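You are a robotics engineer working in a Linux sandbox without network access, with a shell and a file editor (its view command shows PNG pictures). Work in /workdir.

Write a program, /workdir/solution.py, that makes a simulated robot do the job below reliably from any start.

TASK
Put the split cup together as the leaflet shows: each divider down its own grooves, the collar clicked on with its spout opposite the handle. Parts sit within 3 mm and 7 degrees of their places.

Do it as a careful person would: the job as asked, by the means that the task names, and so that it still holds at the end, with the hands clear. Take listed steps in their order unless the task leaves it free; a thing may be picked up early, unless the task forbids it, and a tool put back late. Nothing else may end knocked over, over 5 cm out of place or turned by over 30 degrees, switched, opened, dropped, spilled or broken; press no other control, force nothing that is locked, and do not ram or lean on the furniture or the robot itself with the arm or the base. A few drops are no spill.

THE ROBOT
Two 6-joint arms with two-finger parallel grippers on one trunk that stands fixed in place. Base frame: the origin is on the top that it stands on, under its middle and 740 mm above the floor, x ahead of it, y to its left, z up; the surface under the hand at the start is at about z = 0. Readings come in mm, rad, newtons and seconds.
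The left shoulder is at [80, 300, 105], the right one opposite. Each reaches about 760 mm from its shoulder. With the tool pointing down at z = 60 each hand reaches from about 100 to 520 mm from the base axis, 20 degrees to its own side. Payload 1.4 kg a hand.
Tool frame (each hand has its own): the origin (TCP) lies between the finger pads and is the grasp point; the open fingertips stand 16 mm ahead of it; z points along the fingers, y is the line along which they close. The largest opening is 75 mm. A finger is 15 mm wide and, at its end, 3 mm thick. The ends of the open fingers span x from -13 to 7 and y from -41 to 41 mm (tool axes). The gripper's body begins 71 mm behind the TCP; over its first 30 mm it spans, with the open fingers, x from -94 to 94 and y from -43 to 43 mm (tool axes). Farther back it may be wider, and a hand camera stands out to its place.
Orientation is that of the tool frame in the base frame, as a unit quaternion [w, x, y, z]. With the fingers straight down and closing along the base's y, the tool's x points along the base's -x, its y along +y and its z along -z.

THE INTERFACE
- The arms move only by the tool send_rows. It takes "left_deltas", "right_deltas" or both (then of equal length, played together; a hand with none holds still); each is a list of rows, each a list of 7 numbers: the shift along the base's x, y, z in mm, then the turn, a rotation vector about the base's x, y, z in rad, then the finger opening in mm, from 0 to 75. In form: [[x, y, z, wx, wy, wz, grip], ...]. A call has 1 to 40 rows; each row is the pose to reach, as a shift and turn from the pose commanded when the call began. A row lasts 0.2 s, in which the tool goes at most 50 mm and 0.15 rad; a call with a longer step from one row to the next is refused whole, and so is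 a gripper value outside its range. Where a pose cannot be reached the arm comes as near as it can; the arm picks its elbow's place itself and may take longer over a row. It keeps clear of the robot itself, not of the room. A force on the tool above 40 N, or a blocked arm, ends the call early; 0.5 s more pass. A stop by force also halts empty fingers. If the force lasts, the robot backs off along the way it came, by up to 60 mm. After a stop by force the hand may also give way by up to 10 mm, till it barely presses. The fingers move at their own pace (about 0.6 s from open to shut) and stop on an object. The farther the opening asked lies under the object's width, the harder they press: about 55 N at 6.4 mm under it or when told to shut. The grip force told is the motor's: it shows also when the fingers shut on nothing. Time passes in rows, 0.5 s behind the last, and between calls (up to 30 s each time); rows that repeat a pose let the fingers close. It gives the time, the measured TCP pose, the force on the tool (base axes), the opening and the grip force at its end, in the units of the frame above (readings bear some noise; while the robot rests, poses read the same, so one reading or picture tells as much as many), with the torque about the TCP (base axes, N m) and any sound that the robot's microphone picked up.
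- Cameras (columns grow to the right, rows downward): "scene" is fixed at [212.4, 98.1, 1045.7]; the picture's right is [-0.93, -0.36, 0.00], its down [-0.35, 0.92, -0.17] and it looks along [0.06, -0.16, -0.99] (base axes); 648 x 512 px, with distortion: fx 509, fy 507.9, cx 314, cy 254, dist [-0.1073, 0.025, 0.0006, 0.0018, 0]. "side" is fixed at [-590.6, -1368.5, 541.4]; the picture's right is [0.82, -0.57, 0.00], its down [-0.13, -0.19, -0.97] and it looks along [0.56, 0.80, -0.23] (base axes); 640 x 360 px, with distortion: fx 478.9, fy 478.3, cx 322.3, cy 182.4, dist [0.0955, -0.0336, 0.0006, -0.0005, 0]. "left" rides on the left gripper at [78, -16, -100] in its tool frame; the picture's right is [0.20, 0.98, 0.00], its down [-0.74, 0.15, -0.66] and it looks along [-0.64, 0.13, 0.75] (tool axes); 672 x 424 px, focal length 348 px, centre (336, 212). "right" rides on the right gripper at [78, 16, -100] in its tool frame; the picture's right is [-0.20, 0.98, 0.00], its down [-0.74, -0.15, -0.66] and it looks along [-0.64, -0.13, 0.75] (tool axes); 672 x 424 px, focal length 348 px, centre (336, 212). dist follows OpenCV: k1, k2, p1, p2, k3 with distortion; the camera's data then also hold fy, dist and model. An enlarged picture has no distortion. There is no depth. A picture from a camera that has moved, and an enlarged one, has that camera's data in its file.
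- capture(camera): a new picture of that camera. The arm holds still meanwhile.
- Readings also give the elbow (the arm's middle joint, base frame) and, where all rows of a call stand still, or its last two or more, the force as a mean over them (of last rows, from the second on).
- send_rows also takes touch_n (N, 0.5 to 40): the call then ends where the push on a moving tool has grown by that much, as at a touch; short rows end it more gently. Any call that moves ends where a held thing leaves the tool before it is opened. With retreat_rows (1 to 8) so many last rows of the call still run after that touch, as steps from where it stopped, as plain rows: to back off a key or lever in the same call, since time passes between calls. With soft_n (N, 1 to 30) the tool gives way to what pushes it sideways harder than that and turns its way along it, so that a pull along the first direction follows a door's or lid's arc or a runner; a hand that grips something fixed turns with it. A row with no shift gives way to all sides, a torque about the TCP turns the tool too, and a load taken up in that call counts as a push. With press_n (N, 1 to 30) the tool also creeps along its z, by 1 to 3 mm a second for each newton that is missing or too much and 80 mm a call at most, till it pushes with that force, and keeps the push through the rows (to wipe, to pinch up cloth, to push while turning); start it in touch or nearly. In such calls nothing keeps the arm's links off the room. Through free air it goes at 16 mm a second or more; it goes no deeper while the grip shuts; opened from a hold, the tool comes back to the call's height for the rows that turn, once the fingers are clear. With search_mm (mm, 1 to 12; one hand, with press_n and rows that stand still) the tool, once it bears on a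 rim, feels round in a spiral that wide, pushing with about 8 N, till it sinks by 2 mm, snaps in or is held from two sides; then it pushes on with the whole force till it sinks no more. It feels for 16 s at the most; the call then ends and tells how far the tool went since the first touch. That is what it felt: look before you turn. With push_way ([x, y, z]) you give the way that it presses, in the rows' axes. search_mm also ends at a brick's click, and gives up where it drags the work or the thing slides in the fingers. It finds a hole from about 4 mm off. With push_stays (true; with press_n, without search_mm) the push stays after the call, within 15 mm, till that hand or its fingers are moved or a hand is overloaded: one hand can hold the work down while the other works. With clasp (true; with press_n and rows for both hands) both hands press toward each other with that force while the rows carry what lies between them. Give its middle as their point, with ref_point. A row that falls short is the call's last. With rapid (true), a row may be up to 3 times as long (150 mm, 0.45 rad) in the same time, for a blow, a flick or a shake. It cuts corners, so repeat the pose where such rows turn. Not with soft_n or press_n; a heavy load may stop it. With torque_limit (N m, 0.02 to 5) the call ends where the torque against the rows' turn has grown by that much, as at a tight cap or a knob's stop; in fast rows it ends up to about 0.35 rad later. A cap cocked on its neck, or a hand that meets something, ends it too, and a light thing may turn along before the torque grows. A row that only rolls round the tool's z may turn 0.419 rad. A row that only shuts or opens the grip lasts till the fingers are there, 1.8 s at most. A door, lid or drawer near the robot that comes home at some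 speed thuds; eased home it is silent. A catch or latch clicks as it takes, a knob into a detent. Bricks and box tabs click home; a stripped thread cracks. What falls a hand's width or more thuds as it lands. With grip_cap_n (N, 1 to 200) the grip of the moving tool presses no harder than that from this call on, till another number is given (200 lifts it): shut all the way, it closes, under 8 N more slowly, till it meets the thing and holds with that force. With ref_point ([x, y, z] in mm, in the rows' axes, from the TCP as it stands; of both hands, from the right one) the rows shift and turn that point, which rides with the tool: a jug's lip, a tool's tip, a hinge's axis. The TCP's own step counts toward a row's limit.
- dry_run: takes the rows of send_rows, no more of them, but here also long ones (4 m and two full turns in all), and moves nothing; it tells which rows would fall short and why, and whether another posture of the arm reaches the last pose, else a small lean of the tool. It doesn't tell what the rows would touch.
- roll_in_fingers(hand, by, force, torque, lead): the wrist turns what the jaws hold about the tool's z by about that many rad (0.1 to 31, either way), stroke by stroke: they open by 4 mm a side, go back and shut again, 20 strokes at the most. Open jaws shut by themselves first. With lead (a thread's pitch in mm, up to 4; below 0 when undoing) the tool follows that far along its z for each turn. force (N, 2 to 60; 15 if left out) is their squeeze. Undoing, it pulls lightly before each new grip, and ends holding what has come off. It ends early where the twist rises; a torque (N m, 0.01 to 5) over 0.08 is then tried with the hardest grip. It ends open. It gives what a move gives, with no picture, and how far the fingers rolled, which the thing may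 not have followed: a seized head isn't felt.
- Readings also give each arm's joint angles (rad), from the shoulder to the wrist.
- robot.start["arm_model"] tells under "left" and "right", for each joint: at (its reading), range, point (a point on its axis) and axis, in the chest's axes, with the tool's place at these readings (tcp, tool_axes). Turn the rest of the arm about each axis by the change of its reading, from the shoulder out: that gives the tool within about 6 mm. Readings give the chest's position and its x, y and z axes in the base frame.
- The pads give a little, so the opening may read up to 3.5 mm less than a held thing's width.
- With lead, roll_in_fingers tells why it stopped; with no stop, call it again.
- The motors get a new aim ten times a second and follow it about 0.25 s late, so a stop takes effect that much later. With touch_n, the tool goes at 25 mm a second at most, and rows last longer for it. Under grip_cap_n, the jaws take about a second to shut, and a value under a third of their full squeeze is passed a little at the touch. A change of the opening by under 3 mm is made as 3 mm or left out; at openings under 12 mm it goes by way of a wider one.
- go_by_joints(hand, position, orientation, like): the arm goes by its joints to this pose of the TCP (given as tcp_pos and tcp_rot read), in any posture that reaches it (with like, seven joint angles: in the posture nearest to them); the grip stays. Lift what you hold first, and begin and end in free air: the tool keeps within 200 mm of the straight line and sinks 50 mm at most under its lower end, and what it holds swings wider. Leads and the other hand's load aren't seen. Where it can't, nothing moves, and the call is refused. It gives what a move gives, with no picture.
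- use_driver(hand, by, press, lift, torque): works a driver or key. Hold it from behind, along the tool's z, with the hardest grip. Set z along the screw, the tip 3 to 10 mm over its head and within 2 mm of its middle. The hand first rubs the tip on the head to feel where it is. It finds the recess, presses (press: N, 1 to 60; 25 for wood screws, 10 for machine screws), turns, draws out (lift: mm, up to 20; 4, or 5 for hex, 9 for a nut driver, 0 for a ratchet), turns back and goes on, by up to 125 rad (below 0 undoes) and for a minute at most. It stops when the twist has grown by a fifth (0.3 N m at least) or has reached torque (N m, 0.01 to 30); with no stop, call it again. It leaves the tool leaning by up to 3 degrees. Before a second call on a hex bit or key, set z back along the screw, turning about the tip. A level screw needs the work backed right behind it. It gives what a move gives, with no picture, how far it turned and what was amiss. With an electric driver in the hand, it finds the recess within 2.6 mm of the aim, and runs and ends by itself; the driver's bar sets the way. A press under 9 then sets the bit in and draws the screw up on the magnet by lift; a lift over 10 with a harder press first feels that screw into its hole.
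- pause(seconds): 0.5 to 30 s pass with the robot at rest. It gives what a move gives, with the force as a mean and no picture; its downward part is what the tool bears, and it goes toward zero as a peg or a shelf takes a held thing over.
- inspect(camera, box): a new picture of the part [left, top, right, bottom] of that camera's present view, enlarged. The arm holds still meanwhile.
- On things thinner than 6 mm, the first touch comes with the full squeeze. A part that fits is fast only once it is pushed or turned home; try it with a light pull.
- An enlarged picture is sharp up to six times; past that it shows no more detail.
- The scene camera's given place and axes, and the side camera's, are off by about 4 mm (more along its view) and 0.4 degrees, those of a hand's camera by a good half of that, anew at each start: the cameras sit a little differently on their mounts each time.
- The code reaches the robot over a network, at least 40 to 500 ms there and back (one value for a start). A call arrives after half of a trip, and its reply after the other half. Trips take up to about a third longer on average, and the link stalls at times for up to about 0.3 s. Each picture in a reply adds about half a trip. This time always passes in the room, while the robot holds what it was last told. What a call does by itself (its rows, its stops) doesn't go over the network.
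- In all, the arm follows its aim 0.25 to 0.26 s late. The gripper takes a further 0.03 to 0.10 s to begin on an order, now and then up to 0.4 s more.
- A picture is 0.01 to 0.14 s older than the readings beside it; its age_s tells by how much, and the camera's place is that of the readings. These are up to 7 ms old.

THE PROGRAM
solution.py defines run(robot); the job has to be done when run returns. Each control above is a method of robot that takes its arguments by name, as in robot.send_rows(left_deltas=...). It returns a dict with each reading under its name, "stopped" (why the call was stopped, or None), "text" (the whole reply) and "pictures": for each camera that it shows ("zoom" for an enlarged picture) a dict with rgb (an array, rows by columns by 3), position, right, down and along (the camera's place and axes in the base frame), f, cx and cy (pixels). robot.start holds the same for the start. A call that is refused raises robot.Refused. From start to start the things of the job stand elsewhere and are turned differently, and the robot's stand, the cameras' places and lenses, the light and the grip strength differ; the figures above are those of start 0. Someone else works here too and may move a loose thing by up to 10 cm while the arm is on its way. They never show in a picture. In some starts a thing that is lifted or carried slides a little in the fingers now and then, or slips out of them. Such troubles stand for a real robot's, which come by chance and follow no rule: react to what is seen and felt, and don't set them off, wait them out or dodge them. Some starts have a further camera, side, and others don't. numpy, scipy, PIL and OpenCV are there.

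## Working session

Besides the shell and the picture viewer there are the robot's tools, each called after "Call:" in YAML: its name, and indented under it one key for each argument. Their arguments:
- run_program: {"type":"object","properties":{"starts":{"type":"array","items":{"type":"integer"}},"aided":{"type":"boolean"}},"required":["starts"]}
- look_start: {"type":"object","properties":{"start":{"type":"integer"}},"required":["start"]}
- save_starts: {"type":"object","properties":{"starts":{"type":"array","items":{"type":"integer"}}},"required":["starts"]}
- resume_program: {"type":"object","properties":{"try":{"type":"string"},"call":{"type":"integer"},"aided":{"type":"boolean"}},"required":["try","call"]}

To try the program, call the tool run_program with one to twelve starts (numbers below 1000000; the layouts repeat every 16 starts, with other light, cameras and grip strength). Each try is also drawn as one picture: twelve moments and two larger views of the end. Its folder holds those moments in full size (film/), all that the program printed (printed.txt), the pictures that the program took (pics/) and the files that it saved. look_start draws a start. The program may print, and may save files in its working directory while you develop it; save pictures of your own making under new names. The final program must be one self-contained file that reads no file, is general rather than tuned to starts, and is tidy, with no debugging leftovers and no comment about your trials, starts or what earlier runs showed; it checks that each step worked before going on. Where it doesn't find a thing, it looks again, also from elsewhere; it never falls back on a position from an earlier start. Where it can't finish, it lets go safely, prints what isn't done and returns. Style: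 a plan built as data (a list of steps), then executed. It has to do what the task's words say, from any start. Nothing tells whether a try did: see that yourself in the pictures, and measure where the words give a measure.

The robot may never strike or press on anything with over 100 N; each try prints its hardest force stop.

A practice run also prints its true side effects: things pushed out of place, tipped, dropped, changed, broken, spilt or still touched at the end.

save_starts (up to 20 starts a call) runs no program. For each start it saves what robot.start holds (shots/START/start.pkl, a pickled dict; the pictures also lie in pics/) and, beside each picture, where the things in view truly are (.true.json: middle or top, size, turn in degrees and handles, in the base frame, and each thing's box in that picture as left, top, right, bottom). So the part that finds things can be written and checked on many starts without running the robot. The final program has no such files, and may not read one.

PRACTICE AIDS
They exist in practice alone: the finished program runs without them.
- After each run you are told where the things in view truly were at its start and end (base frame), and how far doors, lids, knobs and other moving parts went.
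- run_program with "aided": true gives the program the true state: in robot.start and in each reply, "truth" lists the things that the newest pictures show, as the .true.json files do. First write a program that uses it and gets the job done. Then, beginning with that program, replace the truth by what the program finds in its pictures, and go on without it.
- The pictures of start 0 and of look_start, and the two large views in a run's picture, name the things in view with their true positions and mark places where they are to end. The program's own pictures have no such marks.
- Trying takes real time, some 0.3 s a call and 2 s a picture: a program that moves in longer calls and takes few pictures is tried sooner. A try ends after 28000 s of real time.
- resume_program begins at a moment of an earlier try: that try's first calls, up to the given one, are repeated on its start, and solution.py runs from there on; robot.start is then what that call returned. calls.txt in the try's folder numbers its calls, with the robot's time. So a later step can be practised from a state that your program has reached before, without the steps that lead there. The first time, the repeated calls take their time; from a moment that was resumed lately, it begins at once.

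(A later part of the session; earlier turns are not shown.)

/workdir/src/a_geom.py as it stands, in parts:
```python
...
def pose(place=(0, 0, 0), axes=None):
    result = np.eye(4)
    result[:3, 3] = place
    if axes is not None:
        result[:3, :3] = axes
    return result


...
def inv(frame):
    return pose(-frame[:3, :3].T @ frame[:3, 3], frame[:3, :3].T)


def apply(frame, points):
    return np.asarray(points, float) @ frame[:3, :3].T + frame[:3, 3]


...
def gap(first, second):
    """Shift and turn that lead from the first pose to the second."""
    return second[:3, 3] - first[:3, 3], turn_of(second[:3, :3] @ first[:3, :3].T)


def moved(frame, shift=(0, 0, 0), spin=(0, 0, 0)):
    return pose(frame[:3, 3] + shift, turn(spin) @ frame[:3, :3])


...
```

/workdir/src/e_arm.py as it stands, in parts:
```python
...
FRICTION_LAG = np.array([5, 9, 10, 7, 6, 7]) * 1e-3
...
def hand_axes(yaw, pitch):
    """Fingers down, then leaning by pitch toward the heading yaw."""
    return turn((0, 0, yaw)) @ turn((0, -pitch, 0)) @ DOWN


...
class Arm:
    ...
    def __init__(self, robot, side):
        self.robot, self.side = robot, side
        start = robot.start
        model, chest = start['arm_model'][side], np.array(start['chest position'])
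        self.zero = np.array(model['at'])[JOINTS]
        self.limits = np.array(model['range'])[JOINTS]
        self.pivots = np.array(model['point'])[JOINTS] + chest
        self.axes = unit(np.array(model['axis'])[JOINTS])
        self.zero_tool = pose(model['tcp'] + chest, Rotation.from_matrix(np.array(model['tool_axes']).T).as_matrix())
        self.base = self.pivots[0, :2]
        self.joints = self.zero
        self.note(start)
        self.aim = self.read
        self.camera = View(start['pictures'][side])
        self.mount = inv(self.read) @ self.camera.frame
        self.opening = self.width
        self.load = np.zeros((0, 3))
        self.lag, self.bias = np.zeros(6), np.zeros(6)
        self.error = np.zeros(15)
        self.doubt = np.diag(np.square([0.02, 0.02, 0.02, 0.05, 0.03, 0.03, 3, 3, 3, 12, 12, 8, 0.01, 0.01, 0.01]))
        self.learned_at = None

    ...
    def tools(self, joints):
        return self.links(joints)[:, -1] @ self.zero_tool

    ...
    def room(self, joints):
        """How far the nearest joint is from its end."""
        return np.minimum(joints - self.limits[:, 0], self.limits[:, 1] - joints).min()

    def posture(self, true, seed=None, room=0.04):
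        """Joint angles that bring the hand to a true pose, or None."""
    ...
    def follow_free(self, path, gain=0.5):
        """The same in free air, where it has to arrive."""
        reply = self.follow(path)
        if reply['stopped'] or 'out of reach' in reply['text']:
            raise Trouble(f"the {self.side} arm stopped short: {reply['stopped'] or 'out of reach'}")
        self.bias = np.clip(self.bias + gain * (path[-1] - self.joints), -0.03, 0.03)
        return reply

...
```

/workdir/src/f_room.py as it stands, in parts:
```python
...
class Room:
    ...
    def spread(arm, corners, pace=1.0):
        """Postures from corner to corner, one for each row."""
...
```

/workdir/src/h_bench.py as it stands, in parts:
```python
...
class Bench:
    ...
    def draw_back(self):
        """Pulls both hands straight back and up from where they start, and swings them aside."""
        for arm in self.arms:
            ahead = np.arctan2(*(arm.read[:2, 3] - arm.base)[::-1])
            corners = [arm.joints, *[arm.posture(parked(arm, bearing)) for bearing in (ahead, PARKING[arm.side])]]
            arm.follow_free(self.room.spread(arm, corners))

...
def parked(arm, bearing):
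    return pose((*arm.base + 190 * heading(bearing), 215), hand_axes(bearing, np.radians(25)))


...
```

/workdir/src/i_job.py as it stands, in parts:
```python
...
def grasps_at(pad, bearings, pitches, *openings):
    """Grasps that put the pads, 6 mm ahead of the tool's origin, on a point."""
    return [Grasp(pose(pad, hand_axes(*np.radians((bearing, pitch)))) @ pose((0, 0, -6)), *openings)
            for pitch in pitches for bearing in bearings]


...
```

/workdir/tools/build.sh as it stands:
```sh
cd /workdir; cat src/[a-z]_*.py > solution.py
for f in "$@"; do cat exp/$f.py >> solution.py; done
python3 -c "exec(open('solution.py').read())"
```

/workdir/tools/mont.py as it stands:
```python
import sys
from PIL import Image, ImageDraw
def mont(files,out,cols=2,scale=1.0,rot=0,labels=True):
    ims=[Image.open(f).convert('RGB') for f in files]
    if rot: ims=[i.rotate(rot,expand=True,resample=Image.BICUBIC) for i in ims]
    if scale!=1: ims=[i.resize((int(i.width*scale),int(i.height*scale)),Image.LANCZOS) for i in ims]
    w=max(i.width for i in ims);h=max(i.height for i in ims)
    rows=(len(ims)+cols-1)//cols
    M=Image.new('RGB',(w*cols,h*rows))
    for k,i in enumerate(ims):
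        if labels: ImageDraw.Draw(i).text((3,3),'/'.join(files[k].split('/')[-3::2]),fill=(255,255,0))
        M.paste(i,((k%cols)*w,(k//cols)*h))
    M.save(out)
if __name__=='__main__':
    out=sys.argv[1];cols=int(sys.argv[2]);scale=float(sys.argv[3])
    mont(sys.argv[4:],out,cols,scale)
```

Call:
run_program:
  starts: [0]
  aided: true

```text
start 0: the program ran to its end; ended at 600 s after 463 calls; force stops 0; side effects: none; picture: runs/011_start0/film.png
truly, at the start (base frame, mm): purple divider middle [399.0, 180.0, 62.0], turned -90.0 degrees; teal divider middle [357.0, 180.0, 62.0], turned -90.0 degrees; teal divider middle [441.0, 180.0, 62.0], turned -90.0 degrees; pink divider middle [273.0, 180.0, 62.0], turned -90.0 degrees; pink divider middle [315.0, 180.0, 62.0], turned -90.0 degrees; black handle middle [428.0, -196.0, 32.0], turned -55.0 degrees; flow comb middle [278.0, -350.0, 24.0], turned 0.0 degrees; spout collar middle [524.0, -347.0, 14.0], turned -130.0 degrees; split cup middle [338.0, -52.0, 48.0], turned -90.0 degrees; cup leaflet middle [652.0, 13.0, 133.0], turned -90.0 degrees
truly, at the end (base frame, mm): purple divider middle [336.0, -64.0, 59.0], turned -91.0 degrees; teal divider middle [353.0, -65.0, 59.0], turned -92.0 degrees; teal divider middle [319.0, -63.0, 59.0], turned -91.0 degrees; pink divider middle [370.0, -66.0, 59.0], turned -91.0 degrees; pink divider middle [302.0, -64.0, 59.0], turned -91.0 degrees; black handle middle [428.0, -196.0, 32.0], turned -55.0 degrees; flow comb middle [278.0, -350.0, 24.0], turned 0.0 degrees; spout collar middle [524.0, -347.0, 14.0], turned -130.0 degrees; split cup middle [336.0, -57.0, 48.0], turned -91.0 degrees; cup leaflet middle [652.0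, 13.0, 133.0], turned -90.0 degrees
eld first pink divider share 0.90 tool-in-part [ -1.   -1.7 110.8] pitch 46.8 w 2.1 F [ 2.  -0.7  1.3]
    at 2: aside 1.7 above 3.3 rel [0.4 1.5 5.3] y-0.2 t[-0.3 -0.1] ERR [ 1.2  1.6 -2. ] yaw -0.2 tilts 1,0
#422 t=1040 CHOOSE second pink divider: left lee 11 w 3 pitch 45 bearing 0 final True to [305.1 -56.7   4.6] y-91.2 t[-0. -0.]
  #424 travel left -> [314.3 226.7 151. ] off [-1.6 -0.5 -3.4] 
  #425 left sees rack share 0.87 hand off [-0.2 -1.3 -0.6] [ 0.1  0.1 -0. ]
  #428 ease left miss 0.9
  #432 travel right -> [ 165.1 -120.1  207.7] off [ 0.3  2.3 -1.3] 
  #433 right sees cup share 0.70 hand off [ 2.  -1.6 -0.7] [-0.2 -0.2 -0.2]
  #435 travel left -> [304.4 -51.7 222. ] off [ 0.5 -1.4 -0.4] 
  #436 right sees cup share 0.74 thing moved [-0.3  0.2 -0. ] [-0.  -0.   0.1]
  held second pink divider share 0.85 tool-in-part [ -0.5  -0.8 109.1] pitch 46.1 w 2.1 F [0.8 0.3 1.4]
  #441 ease left miss 0.6
  #442 right sees cup share 0.74 thing moved [-0.  -0.1  0. ] [ 0.   0.  -0.1]
  held second pink divider share 0.84 tool-in-part [ -1.8   1.  109.9] pitch 46.3 w 2.1 F [ 2.3 -3.   1.6]
    at 96: aside 1.7 above -0.4 rel [ 0.4 -1.6 95.6] y-0.1 t[0.1 0.1] ERR [ 1.2  0.6 -0.8] yaw -0.1 tilts 0,0
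  #448 ease left miss 1.3
  #449 right sees cup share 0.73 thing moved [0.1 0.  0. ] [-0.   0.   0.1]
  held second pink divider share 0.84 tool-in-part [ -1.8   0.9 109.8] pitch 46.2 w 2.1 F [ 2.  -2.1  1.7]
    at 96: aside 0.6 above 1.3 rel [ 0.  -0.6 97.3] y0.1 t[0.  0.2] ERR [ 0.3  1.1 -0. ] yaw 0.1 tilts 0,0
  #452 right sees cup share 0.75 thing moved [0. 0. 0.] [-0.  0. -0.]
  held second pink divider share 0.85 tool-in-part [ -1.    1.1 110.5] pitch 46.2 w 2.1 F [ 5.5 -6.1  2.8]
    at 72: aside 1.1 above -2.2 rel [-0.7  0.9 69.8] y-0.0 t[ 0.  -0.1] ERR [ 0.5  0.8 -0.6] yaw -0.0 tilts 0,0
  #455 right sees cup share 0.74 thing moved [-0.2 -0.2  0. ] [0. 0. 0.]
  held second pink divider share 0.84 tool-in-part [ -0.4  -0.3 110.3] pitch 46.4 w 2.1 F [ 4.6 -3.   1. ]
    at 40: aside 1.1 above -1.9 rel [ 0.9  0.5 38.1] y0.3 t[-0.2  0.2] ERR [ 0.5  0.5 -1.2] yaw 0.3 tilts 0,0
  #458 right sees cup share 0.74 thing moved [-0.1 -0.3  0. ] [-0.   0.  -0.1]
  #460 left sees cup share 0.77 hand off [-1.2  7.4 -4.3] [ 0.8 -0.  -0.3]
  held second pink divider share 0.70 tool-in-part [ -7.8  -0.5 104.2] pitch 44.9 w 2.1 F [0.4 0.7 2.9]
    at 2: aside 2.3 above 1.9 rel [ 2.3 -0.   3.9] y-0.6 t[-0.8 -0.7] ERR [-0.9 -1.3  0.6] yaw -0.6 tilts 1,0
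END calls 463 t=1132
```

```bash
cd /workdir; grep -E "CHOOSE|  at |ease|!!" runs/011_start0/printed.txt | sed 's/tilts//; s/  */ /g' | cut -c1-110 | head -90
```

```text
#9 t=19 CHOOSE purple divider: left lee 11 w 3 pitch 45 bearing 0 final True to [339.7 -53.4 5.2] y-89.7 t[ 0.
 #27 ease left miss 0.5
 at 96: aside 1.7 above -1.2 rel [ 1.1 -1.2 94.8] y0.1 t[0.1 0.1] ERR [ 0.9 1.3 -0.5] yaw 0.1 0,0
 #34 ease left miss 1.1
 at 96: aside 1.7 above -0.3 rel [-1.2 1.2 95.7] y-0.0 t[-0.2 0.1] ERR [ 1.3 0.8 -0.6] yaw -0.0 0,0
 #41 ease left miss 1.3
 at 96: aside 2.2 above -0.9 rel [ 2. -0.8 95.1] y-0.1 t[-0.2 -0.2] ERR [ 1. 0.7 -1.2] yaw -0.1 0,0
 #48 ease left miss 0.9
 at 96: aside 0.5 above -0.8 rel [ 0.2 -0.4 95.2] y-0.1 t[0.1 0.1] ERR [ 0.7 1.2 -1.1] yaw -0.1 0,0
 at 72: aside 1.5 above -0.5 rel [-0.8 1.1 71.5] y-0.1 t[-0.2 -0.3] ERR [ 0.9 0.5 -0.8] yaw -0.1 0,0
 at 40: aside 0.8 above 1.6 rel [-0.4 0.6 41.6] y-0.2 t[-0.1 -0.3] ERR [ 0.3 -0. -0.7] yaw -0.2 0,0
 at 2: aside 1.7 above 3.7 rel [ 1.4 -0.4 5.7] y-0.7 t[-0.8 -0.7] ERR [-1. -1.2 0.4] yaw -0.7 0,0
#61 t=151 CHOOSE first teal divider: left lee 11 w 3 pitch 45 bearing 0 final True to [357.4 -53. 5.1] y-89.8 
 #75 ease left miss 0.7
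 at 96: aside 2.4 above -1.8 rel [ 0.5 -2.4 94.2] y-0.0 t[0.3 0.2] ERR [ 0.9 0.7 -0.1] yaw -0.0 0,0
 #82 ease left miss 2.7
 at 96: aside 1.0 above 3.4 rel [ 0.2 -1. 99.4] y-0.0 t[-0.2 0.1] ERR [ 0.1 0.5 -0.9] yaw -0.0 0,0
 #89 ease left miss 0.8
 at 96: aside 2.6 above 0.2 rel [-1.5 2. 96.2] y0.2 t[ 0.2 -0.1] ERR [ 0.9 0.8 -0.1] yaw 0.2 0,0
 #96 ease left miss 0.9
 at 96: aside 7.3 above 2.1 rel [ 3.5 -5.6 98.1] y-1.1 t[-0.4 1.2] ERR [-1.4 -0.6 1.8] yaw -0.1 0,0
 #103 ease left miss 2.5
 at 96: aside 8.3 above -3.6 rel [-4.3 6.2 92.4] y1.2 t[ 0.8 -1. ] ERR [ 0.2 1.1 -0.9] yaw 0.2 1,0
 at 72: aside 0.6 above 0.9 rel [-0.1 0.5 72.9] y0.1 t[-0.2 -0.4] ERR [ 0.1 -0.3 -0.4] yaw 0.1 0,0
 at 40: aside 3.7 above 2.9 rel [ 1.9 -2.5 42.9] y-0.8 t[-0.4 0.3] ERR [-1.3 -2. 0.6] yaw -0.8 0,0
 at 2: aside 3.4 above 4.5 rel [ 2.1 -2.4 6.5] y-0.4 t[-0.9 0.4] ERR [-1.9 -1.8 1.2] yaw -0.4 0,0
 #122 ease left miss 0.4
 at 96: aside 2.2 above 1.2 rel [ 0.8 -1.7 97.2] y-0.5 t[-0.1 0.6] ERR [-1.1 -1.2 0.9] yaw -0.5 0,0
 #125 ease left miss 0.5
 at 96: aside 8.9 above 3.3 rel [ 4. -6.8 99.3] y-1.6 t[-1.4 1.8] ERR [-3. -2.2 4. ] yaw -1.6 0,0
 #132 ease left miss 0.6
 at 96: aside 12.9 above -5.1 rel [-5.9 9.8 90.9] y2.2 t[ 1.4 -2.3] ERR [ 1.6 0.1 -1.4] yaw 0.2 3,0
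 #139 ease left miss 2.4
 at 96: aside 0.7 above -2.0 rel [-0.4 -0.5 94. ] y-0.0 t[0.2 0.1] ERR [ 0.6 -0.3 -1.3] yaw -0.0 0,0
 at 72: aside 0.9 above 2.1 rel [ 0.5 0.8 74.1] y0.0 t[-0.3 -0.4] ERR [ 1.4 0.3 -1.2] yaw 0.0 0,0
 at 40: aside 1.2 above 4.9 rel [ 1.1 -0.3 44.9] y-0.2 t[-0.5 -0.2] ERR [ 0.5 -0.3 -0.4] yaw -0.2 1,0
 #154 ease left miss 0.6
 at 96: aside 1.7 above 0.8 rel [-0.3 -1.1 96.8] y-0.8 t[-0.4 0.9] ERR [-0.3 -1. 1.5] yaw 0.2 0,0
 #161 ease left miss 2.4
 at 96: aside 3.5 above -4.0 rel [-1.7 2.7 92. ] y0.6 t[ 0.7 -0.5] ERR [ 1.1 0.4 -0.3] yaw 0.6 1,0
 #168 ease left miss 3.1
 at 96: aside 0.7 above 2.8 rel [-0.6 -0.3 98.8] y0.2 t[0.1 0.2] ERR [ 0.8 -0.1 -0.5] yaw 0.2 0,0
 at 72: aside 2.2 above -0.4 rel [ 1.7 -1. 71.6] y-0.5 t[-0.4 0.4] ERR [ 0.3 -0.9 -0.7] yaw 0.5 0,0
 at 40: aside 6.3 above 4.1 rel [ 3.4 -4.4 44.1] y-1.1 t[-0.8 1.1] ERR [-2.4 -2.3 4.8] yaw -1.1 0,0
 #184 ease left miss 0.6
 at 96: aside 3.5 above 1.7 rel [ 2. -2.3 97.7] y-0.7 t[-0.3 0.4] ERR [ 0. -0.2 1.4] yaw 0.3 0,0
 #191 ease left miss 2.2
 at 96: aside 1.8 above 1.7 rel [ 1.1 -1.1 97.7] y-0.3 t[ 0. -0.3] ERR [-0.5 -0.8 0.4] yaw -0.3 1,0
 #198 ease left miss 2.5
 at 96: aside 5.1 above -3.0 rel [-1.9 4.1 93. ] y0.8 t[ 0.5 -0.9] ERR [ 1.2 0.9 -0.3] yaw 0.8 1,0
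 #205 ease left miss 0.5
 at 96: aside 2.9 above 0.8 rel [-1.7 1.9 96.8] y0.5 t[ 0.1 -0.3] ERR [ 0.5 -0. -0.5] yaw 0.5 0,0
 #212 ease left miss 2.0
 at 96: aside 3.7 above -1.5 rel [ 2. -2.8 94.5] y-0.5 t[0. 0.5] ERR [ 0.6 0.4 -0.7] yaw 0.5 1,0
 at 72: aside 0.5 above 1.7 rel [ 0.1 0.5 73.7] y-0.1 t[-0.2 0. ] ERR [ 1.4 0.4 -0.6] yaw 0.9 0,0
 at 40: aside 1.2 above 2.8 rel [ 0.6 -0.9 42.8] y-0.1 t[-0.4 0.2] ERR [ 0.2 -0.8 0.5] yaw -0.1 0,0
 at 2: aside 2.3 above 2.8 rel [ 1.8 -0.9 4.8] y0.7 t[-2.1 1.4] ERR [ 0.5 -0.4 -2.5] yaw 0.7 1,0
#225 t=547 CHOOSE second teal divider: left lee 11 w 3 pitch 45 bearing 0 final True to [323.6 -54.3 4.8] y-90
 #242 ease left miss 1.3
 at 96: aside 3.4 above -0.3 rel [ 1.4 -2.9 95.7] y-0.2 t[-0.1 0.2] ERR [ 1.2 0.2 -0.6] yaw -0.2 0,0
 #249 ease left miss 1.6
 at 96: aside 0.9 above -0.5 rel [-0.4 -0.8 95.5] y-0.1 t[0.1 0. ] ERR [ 1.2 -0.2 -0.8] yaw -0.1 0,0
 at 72: aside 0.3 above 1.5 rel [-0.2 -0.1 73.5] y-0.1 t[-0. -0.1] ERR [ 0.7 -0.3 -0.9] yaw -0.1 0,0
 at 40: aside 0.3 above 0.5 rel [-0.1 -0.2 40.5] y-0.1 t[-0.3 0.2] ERR [ 0.9 -0.1 -0.8] yaw -0.1 0,0
 at 2: aside 6.3 above 1.1 rel [-5.4 2.5 3.1] y0.9 t[1.9 0.5] ERR [ 3. 4. -4.3] yaw 0.9 1,0
 #264 ease left miss 0.6
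 at 96: aside 0.5 above -0.8 rel [ 0.4 -0.4 95.2] y0.0 t[0.1 0.2] ERR [-0.2 -0.1 -0.1] yaw 0.0 0,0
 at 72: aside 0.6 above 0.6 rel [ 0.3 -0.1 72.6] y-0.3 t[ 0. -0.2] ERR [-0.3 -0. -0.7] yaw -0.3 0,0
 at 40: aside 0.5 above -0.5 rel [ 0.4 -0. 39.5] y0.1 t[-0.2 -0.2] ERR [-0.2 0.1 -0.9] yaw 0.1 0,0
 at 2: aside 1.6 above 2.4 rel [-0.9 1.3 4.4] y-0.0 t[-0.3 -0.1] ERR [ 1.2 0.6 -0.9] yaw -0.0 0,0
#277 t=676 CHOOSE first pink divider: left lee 11 w 3 pitch 45 bearing 0 final True to [374.7 -54.6 4.8] y-89.
 #291 ease left miss 0.5
 at 96: aside 1.7 above -1.1 rel [ 1. -1.3 94.9] y-0.2 t[ 0.3 -0. ] ERR [ 1.6 1.3 -0.4] yaw -0.2 0,0
 #298 ease left miss 1.3
 at 96: aside 1.9 above -1.2 rel [-0.5 1.6 94.8] y0.4 t[-0.1 0.2] ERR [ 1.7 1.1 -0.5] yaw -0.6 0,0
 #305 ease left miss 0.3
 at 96: aside 2.5 above 0.0 rel [ 1.2 -2. 96. ] y-0.3 t[0.1 0. ] ERR [ 1.9 1.3 -1.2] yaw -0.3 0,0
 #312 ease left miss 1.1
 at 96: aside 2.5 above 1.1 rel [-1.1 2.2 97.1] y0.2 t[-0.2 -0.1] ERR [ 2. 0.8 -1.2] yaw 0.2 0,0
 #316 ease left miss 0.6
 at 96: aside 2.8 above -0.4 rel [ 1.7 -2. 95.6] y-0.4 t[ 0. -0.] ERR [ 1.9 0.8 -0.7] yaw -0.4 0,0
 at 72: aside 10.0 above -1.7 rel [-4.2 7.8 70.3] y2.3 t[ 0.8 -1.8] ERR [ 7.1 4. -3. ] yaw 2.3 0,0
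 #328 ease left miss 0.6
 at 96: aside 1.2 above -1.4 rel [-0.8 -0.8 94.6] y-0.1 t[ 0.4 -0.2] ERR [ 1.9 1.1 -0.7] yaw -0.1 1,0
 #335 ease left miss 3.1
 at 96: aside 3.2 above 3.6 rel [-1.8 2.5 99.6] y0.3 t[ 0.1 -0.3] ERR [ 1.2 1.4 -0.6] yaw -0.7 0,0
 #342 ease left miss 2.0
 at 96: aside 1.3 above 1.1 rel [-0. 1.2 97.1] y-0.1 t[ 0.2 -0.3] ERR [ 1.9 0.5 -1.2] yaw -0.1 0,0
 #349 ease left miss 1.0
 at 96: aside 0.9 above 0.0 rel [-0.8 0.4 96. ] y0.1 t[ 0. -0.] ERR [ 2.3 1.4 -1.2] yaw 0.1 0,0
```

```bash
cd /workdir; python3 tools/mont.py v/a.png 3 0.63 runs/011_start0/o0{29,98}.jpg runs/011_start0/o{127,178,321,260}.jpg 2>&1 | tail -1; ls runs/011_start0/o{17,32,25,26}*; grep -A3 -E "#(25[6-9]|26[01]) " runs/011_start0/printed.txt | head
```

```text
runs/011_start0/o170.jpg
runs/011_start0/o172.jpg
runs/011_start0/o173.jpg
runs/011_start0/o175.jpg
runs/011_start0/o176.jpg
runs/011_start0/o178.jpg
runs/011_start0/o179.jpg
runs/011_start0/o250.jpg
runs/011_start0/o251.jpg
runs/011_start0/o253.jpg
runs/011_start0/o254.jpg
runs/011_start0/o256.jpg
runs/011_start0/o257.jpg
runs/011_start0/o259.jpg
runs/011_start0/o260.jpg
runs/011_start0/o262.jpg
runs/011_start0/o263.jpg
runs/011_start0/o265.jpg
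runs/011_start0/o266.jpg
runs/011_start0/o268.jpg
runs/011_start0/o269.jpg
runs/011_start0/o320.jpg
runs/011_start0/o321.jpg
runs/011_start0/o323.jpg
runs/011_start0/o324.jpg
runs/011_start0/o329.jpg
  #256 right sees cup share 0.74 thing moved [-0.  0. -0.] [ 0. -0.  0.]
  held second teal divider share 0.84 tool-in-part [ -1.5   2.7 108.6] pitch 46.6 w 2.1 F [ 3.1 -4.   2.3]
    at 40: aside 0.3 above 0.5 rel [-0.1 -0.2 40.5] y-0.1 t[-0.3  0.2] ERR [ 0.9 -0.1 -0.8] yaw -0.1 tilts 0,0
  #259 right sees cup share 0.76 thing moved [ 0.1 -0.1 -0. ] [ 0.  -0.   0.1]
  held second teal divider share 0.83 tool-in-part [  1.1  -2.3 111. ] pitch 48.9 w 2.1 F [0.6 0.6 1.5]
    at 2: aside 6.3 above 1.1 rel [-5.4  2.5  3.1] y0.9 t[1.9 0.5] ERR [ 3.   4.  -4.3] yaw 0.9 tilts 1,0
  #262 right sees cup share 0.74 thing moved [-0.1 -0.1  0. ] [ 0.  -0.   0.2]
```

```bash
cd /workdir; ls runs/011_start0/o{02,03,09,12}* | tr '\n' ' ' | sed 's/runs.011_start0.//g'; python3 tools/mont.py v/a.png 3 0.63 runs/011_start0/o{036,098,127,176,321,260}.jpg
```

```text
o021.jpg o024.jpg o025.jpg o028.jpg o029.jpg o035.jpg o036.jpg o090.jpg o091.jpg o097.jpg o098.jpg o123.jpg o124.jpg o126.jpg o127.jpg 
```

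View /workdir/v/a.png

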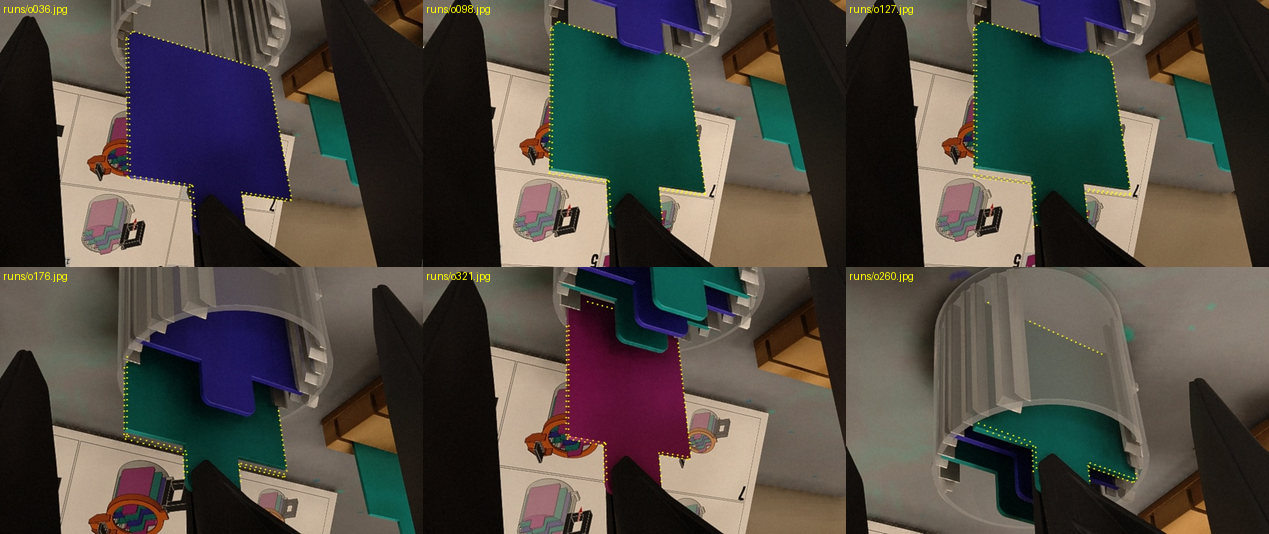

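```bash
cd /workdir; cat > exp/e7.py <<'EOF'

np.set_printoptions(precision=1,suppress=True,linewidth=200)
def run(robot):
    b=Bench(robot);b.draw_back();a=b.arms[0]
    g0=pose((338,-55,215),hand_axes(-np.pi/2,np.radians(45)))
    a.follow_free(b.room.spread(a,[a.joints,a.posture(parked(a,-.6)),a.posture(moved(g0,(0,0,10)))]))
    foot=apply(inv(grasps_at((0,0,100),(0,),(45,),0,0,0)[0].frame),[(-49,0,0),(49,0,0)])
    rng=np.random.default_rng(1)
    for s in (1.5,3,4.5):
        for prof in ((1,1,.6,.3,0),(1,1,0),(1,1,.8,.6,.4,.2,.1,0)):
            o=[]
            g=moved(g0,rng.normal(0,3,3),rng.normal(0,.01,3))
            end=a.posture(g,a.joints);st=a.posture(moved(g,(0,0,10)),a.joints)
            ru=np.copysign(np.maximum(np.abs(st-end),s*FRICTION_LAG),st-end)
            print('s',s,prof,'runup',ru*1000,gap(a.tools(end)[0],a.tools(end+ru)[0])[0])
            for k in range(6):
                a.follow_free([end+x*ru for x in prof],gain=.8 if k!=4 else 0)
                print('   ',(a.joints-end)*1000,'bias',a.bias*1000,'miss %.1f'%np.linalg.norm(apply(a.frame,foot)-apply(g,foot),axis=1).max())
EOF
sh tools/build.sh e7; python3 - <<'EOF'
import cv2,numpy as np
a=cv2.imread('/workdir/runs/011_start0/o127.jpg')[200:330,180:480];b=cv2.imread('/workdir/runs/011_start0/o176.jpg')[230:360,180:480]
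cv2.imwrite('/workdir/v/b.png',cv2.resize(np.hstack([a,b]),None,fx=2,fy=2,interpolation=cv2.INTER_CUBIC))
EOF
```

```text
(no output)
```

Call:
run_program:
  starts: [32]

```text
start 32: the program crashed; ended at 0 s after 1 calls; force stops 0; side effects: none; picture: runs/012_start32/film.png
truly, at the start (base frame, mm): purple divider middle [399.0, 180.0, 62.0], turned -90.0 degrees; teal divider middle [357.0, 180.0, 62.0], turned -90.0 degrees; teal divider middle [441.0, 180.0, 62.0], turned -90.0 degrees; pink divider middle [273.0, 180.0, 62.0], turned -90.0 degrees; pink divider middle [315.0, 180.0, 62.0], turned -90.0 degrees; black handle middle [428.0, -196.0, 32.0], turned -55.0 degrees; flow comb middle [278.0, -350.0, 24.0], turned 0.0 degrees; spout collar middle [524.0, -347.0, 14.0], turned -130.0 degrees; split cup middle [338.0, -52.0, 48.0], turned -90.0 degrees; cup leaflet middle [652.0, 13.0, 133.0], turned -90.0 degrees
truly, at the end (base frame, mm): purple divider middle [399.0, 180.0, 62.0], turned -90.0 degrees; teal divider middle [357.0, 180.0, 62.0], turned -90.0 degrees; teal divider middle [441.0, 180.0, 62.0], turned -90.0 degrees; pink divider middle [273.0, 180.0, 62.0], turned -90.0 degrees; pink divider middle [315.0, 180.0, 62.0], turned -90.0 degrees; black handle middle [428.0, -196.0, 32.0], turned -55.0 degrees; flow comb middle [278.0, -350.0, 24.0], turned 0.0 degrees; spout collar middle [524.0, -347.0, 14.0], turned -130.0 degrees; split cup middle [338.0, -52.0, 48.0], turned -90.0 degrees; cup leaflet middle [652.0, 13.0, 133.0], turned -90.0 degrees
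Traceback (most recent call last):
  File "solution.py", line 1331, in run
    b=Bench(robot);b.draw_back();a=b.arms[0]
                   ~~~~~~~~~~~^^
  File "solution.py", line 1009, in draw_back
    arm.follow_free(self.room.spread(arm, corners))
    ~~~~~~~~~~~~~~~^^^^^^^^^^^^^^^^^^^^^^^^^^^^^^^^
  File "solution.py", line 659, in follow_free
    reply = self.follow(path)
  File "solution.py", line 655, in follow
    return self.send(self.tools(np.array(aims)), **limits)
           ~~~~~~~~~^^^^^^^^^^^^^^^^^^^^^^^^^^^^^^^^^^^^^^
  File "solution.py", line 638, in send
    reply = self.robot.send_rows(**self.rows(chunk), **limits)
Refused: 75.1 is not a number from 0 to 75
```

View /workdir/v/b.png

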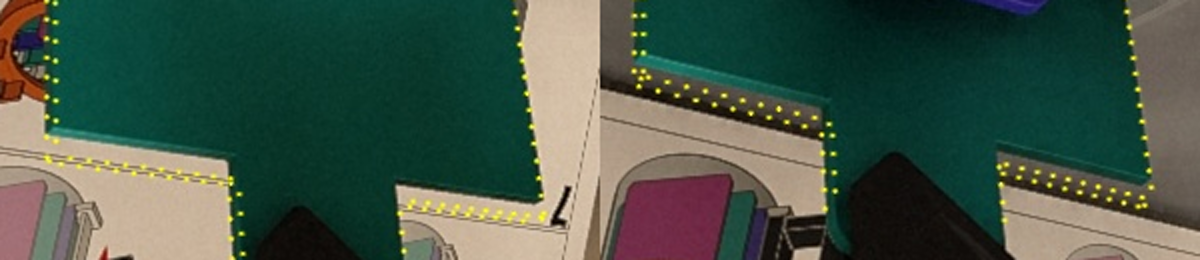

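```bash
cd /workdir; sed -i 's/self.opening = self.width/self.opening = min(self.width, OPEN)/' src/e_arm.py; sh tools/build.sh e7
```

```text
(no output)
```

Call:
run_program:
  starts: [32]

```text
start 32: the program ran to its end; ended at 124 s after 57 calls; force stops 0; side effects: none; picture: runs/013_start32/film.png
truly, at the start (base frame, mm): purple divider middle [399.0, 180.0, 62.0], turned -90.0 degrees; teal divider middle [357.0, 180.0, 62.0], turned -90.0 degrees; teal divider middle [441.0, 180.0, 62.0], turned -90.0 degrees; pink divider middle [273.0, 180.0, 62.0], turned -90.0 degrees; pink divider middle [315.0, 180.0, 62.0], turned -90.0 degrees; black handle middle [428.0, -196.0, 32.0], turned -55.0 degrees; flow comb middle [278.0, -350.0, 24.0], turned 0.0 degrees; spout collar middle [524.0, -347.0, 14.0], turned -130.0 degrees; split cup middle [338.0, -52.0, 48.0], turned -90.0 degrees; cup leaflet middle [652.0, 13.0, 133.0], turned -90.0 degrees
truly, at the end (base frame, mm): purple divider middle [399.0, 180.0, 62.0], turned -90.0 degrees; teal divider middle [357.0, 180.0, 62.0], turned -90.0 degrees; teal divider middle [441.0, 180.0, 62.0], turned -90.0 degrees; pink divider middle [273.0, 180.0, 62.0], turned -90.0 degrees; pink divider middle [315.0, 180.0, 62.0], turned -90.0 degrees; black handle middle [428.0, -196.0, 32.0], turned -55.0 degrees; flow comb middle [278.0, -350.0, 24.0], turned 0.0 degrees; spout collar middle [524.0, -347.0, 14.0], turned -130.0 degrees; split cup middle [338.0, -52.0, 48.0], turned -90.0 degrees; cup leaflet middle [652.0, 13.0, 133.0], turned -90.0 degrees
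] bias [-2.1 -8.  -6.5 -1.  -2.   2.9] miss 1.3
    [ 0.9  2.1 -7.4  2.2  0.   4.9] bias [-2.8 -9.7 -0.6 -2.8 -2.1 -1. ] miss 1.9
s 3 (1, 1, 0.8, 0.6, 0.4, 0.2, 0.1, 0) runup [ 15.   27.  -63.3  47.8  18.   21. ] [-3.  -3.6  4.1]
    [-2.4  1.1 -3.2  3.8 -2.3  0.8] bias [ -0.9 -10.6   2.   -5.8  -0.2  -1.6] miss 0.7
    [ 1.1 -8.3  9.  -6.8  3.8 -3.1] bias [-1.7 -3.9 -5.2 -0.3 -3.2  0.9] miss 1.3
    [-1.7 -1.  -0.9  1.3 -0.6  0. ] bias [-0.3 -3.1 -4.5 -1.4 -2.7  0.9] miss 1.0
    [-0.6  2.4 -1.9  0.3 -1.3  2.5] bias [ 0.1 -5.  -3.  -1.6 -1.7 -1.1] miss 0.5
    [ 0.9 -2.3  2.5  0.6  0.9 -5.9] bias [ 0.1 -5.  -3.  -1.6 -1.7 -1.1] miss 0.5
    [-0.4  0.7 -1.1  1.2 -1.2  2.7] bias [ 0.5 -5.5 -2.1 -2.6 -0.7 -3.3] miss 0.6
s 4.5 (1, 1, 0.6, 0.3, 0) runup [ 22.5  40.5 -60.1  46.3  27.   31.5] [-3.8 -6.  -2.8]
    [-0.3  2.6 -3.3  4.9 -1.6 -5.9] bias [ 0.7 -7.6  0.5 -6.5  0.6  1.5] miss 0.7
    [ 1.1  1.5  0.9 -0.9  4.8 -1.2] bias [-0.2 -8.8 -0.3 -5.8 -3.2  2.5] miss 1.5
    [ 0.9 -6.4  6.8 -3.9  0.1 -1.5] bias [-1.  -3.7 -5.7 -2.7 -3.3  3.6] miss 1.1
    [-0.6  5.8 -5.3  2.4 -0.1 -0.2] bias [-0.5 -8.3 -1.4 -4.7 -3.2  3.8] miss 1.2
    [-1.1 -4.1 -0.4  0.9  2.5  1.8] bias [-0.5 -8.3 -1.4 -4.7 -3.2  3.8] miss 2.1
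    [-2.1 -1.7 -3.6 -1.6 -6.6  1.9] bias [ 1.2 -6.9  1.5 -3.3  2.   2.3] miss 3.3
s 4.5 (1, 1, 0) runup [ 22.5  40.5 -60.2  46.4  27.   31.5] [-3.7 -6.  -2.8]
    [ 4.9  9.4 -9.2  3.9  4.1  1.1] bias [ -2.7 -14.5   8.8  -6.4  -1.2   1.4] miss 2.4
    [-2.1 -1.6 -0.7  0.8  1.   4.5] bias [ -1.1 -13.2   9.4  -7.1  -2.   -2.1] miss 1.3
    [ 2.2 -7.6 17.2 -8.8  0.5 -1. ] bias [-2.8 -7.1 -4.4 -0.  -2.5 -1.4] miss 2.6
    [-1.1 -3.4  3.8  0.2  0.8 -4.3] bias [-1.9 -4.4 -7.4 -0.2 -3.1  2.1] miss 1.2
    [ 2.9 -1.5  0.9 -4.   2.4  3.7] bias [-1.9 -4.4 -7.4 -0.2 -3.1  2.1] miss 1.4
    [-0.6 -2.5  1.7 -3.3 -1.3  2.9] bias [-1.5 -2.4 -8.8  2.5 -2.1 -0.3] miss 1.2
s 4.5 (1, 1, 0.8, 0.6, 0.4, 0.2, 0.1, 0) runup [ 22.5  40.5 -59.9  46.2  27.   31.5] [-3.6 -6.  -2.8]
    [-0.2  2.2 -7.5  6.4  2.6 -1. ] bias [-1.3 -4.1 -2.8 -2.7 -4.2  0.5] miss 1.2
    [-0.8 -4.2  3.4 -0.3 -0.1 -1.6] bias [-0.6 -0.8 -5.5 -2.4 -4.1  1.7] miss 1.0
    [ 0.4  3.4 -7.8  5.7  0.3 -2.7] bias [-0.9 -3.5  0.7 -7.  -4.3  3.9] miss 0.8
    [-0.   6.8 -7.6  5.5 -1.5 -0.5] bias [ -0.9  -9.    6.8 -11.4  -3.1   4.4] miss 1.0
    [ -1.3  -7.2  13.8 -11.5  -0.9   4. ] bias [ -0.9  -9.    6.8 -11.4  -3.1   4.4] miss 0.7
    [-0.3 -2.5  5.5 -3.4 -1.   2.1] bias [-0.7 -7.   2.4 -8.7 -2.4  2.7] miss 0.8
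```

```bash
cd /workdir; head -22 runs/013_start32/printed.txt
```

```text
s 1.5 (1, 1, 0.6, 0.3, 0) runup [ -7.5  13.5 -59.1  45.9  -9.  -10.5] [ 1.9  1.3 10.4]
    [ 4.4 11.  -9.6  9.3 -5.6  4. ] bias [ 0.4 -7.1  6.1 -7.4  2.1  1.6] miss 4.7
    [ 1.   4.9 -2.1  3.4 -5.7  0.4] bias [ -0.5 -11.    7.8 -10.1   6.6   1.3] miss 2.6
    [ -2.6 -11.   17.7 -13.7  -0.9  -0.6] bias [ 1.6 -2.2 -6.3  0.8  7.4  1.8] miss 1.1
    [ 4.  -5.3  3.3 -2.7  9.3  4.8] bias [-1.6  2.1 -9.   3.  -0.  -2.1] miss 1.1
    [ 2.  -1.7  4.4 -2.8 -0.6  1.7] bias [-1.6  2.1 -9.   3.  -0.  -2.1] miss 1.4
    [ 0.6  4.5 -2.7 -0.3  3.   0.1] bias [-2.1 -1.5 -6.8  3.2 -2.5 -2.2] miss 1.6
s 1.5 (1, 1, 0) runup [  7.5  13.6 -59.6  46.    9.   10.5] [-1.9 -1.3  9.5]
    [-2.   5.5 -9.6 10.5 -4.2 -5.1] bias [-0.5 -5.9  0.9 -5.2  0.9  1.9] miss 0.7
    [-3.  -2.7  9.4 -7.9  1.7  1.9] bias [ 1.9 -3.8 -6.6  1.1 -0.4  0.3] miss 2.3
    [ 0.1 -4.5 -3.8  5.   2.  -0.6] bias [ 1.8 -0.2 -3.5 -2.9 -2.   0.8] miss 2.8
    [-1.6 -0.5  0.3  2.4 -6.8 -7.1] bias [ 3.1  0.2 -3.7 -4.9  3.4  6.4] miss 1.0
    [ 1.4  4.7 -0.1  0.4  2.   6. ] bias [ 3.1  0.2 -3.7 -4.9  3.4  6.4] miss 2.4
    [ 2.7  4.8  0.2 -2.7  7.5  9.3] bias [ 0.9 -3.7 -3.9 -2.7 -2.6 -1. ] miss 2.6
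s 1.5 (1, 1, 0.8, 0.6, 0.4, 0.2, 0.1, 0) runup [ -7.5  13.5 -59.5  46.1  -9.  -10.5] [ 1.9  1.3 10.4]
    [ 2.1  0.2 -3.  -0.  -3.7 -0.8] bias [-0.8 -3.8 -1.5 -2.7  0.3 -0.3] miss 2.4
    [ 0.6  0.8  2.7 -1.7 -6.9 -2.6] bias [-1.3 -4.5 -3.6 -1.3  5.9  1.7] miss 2.1
    [-0.7 -1.  -2.   4.5  4.1 -1.3] bias [-0.7 -3.7 -2.  -4.9  2.6  2.8] miss 1.6
    [-1.1 -3.1  6.6 -8.4 -4.2  1.4] bias [ 0.2 -1.2 -7.3  1.8  5.9  1.7] miss 1.1
    [-0.6 -1.   1.5  0.7  2.4 -0.5] bias [ 0.2 -1.2 -7.3  1.8  5.9  1.7] miss 1.1
    [ 3.6  0.7 -4.9  3.9  7.3  3.9] bias [-2.7 -1.7 -3.4 -1.3  0.1 -1.5] miss 1.0
s 3 (1, 1, 0.6, 0.3, 0) runup [ 15.   27.  -59.3  45.9  18.   21. ] [-2.7 -3.7  3.3]
```

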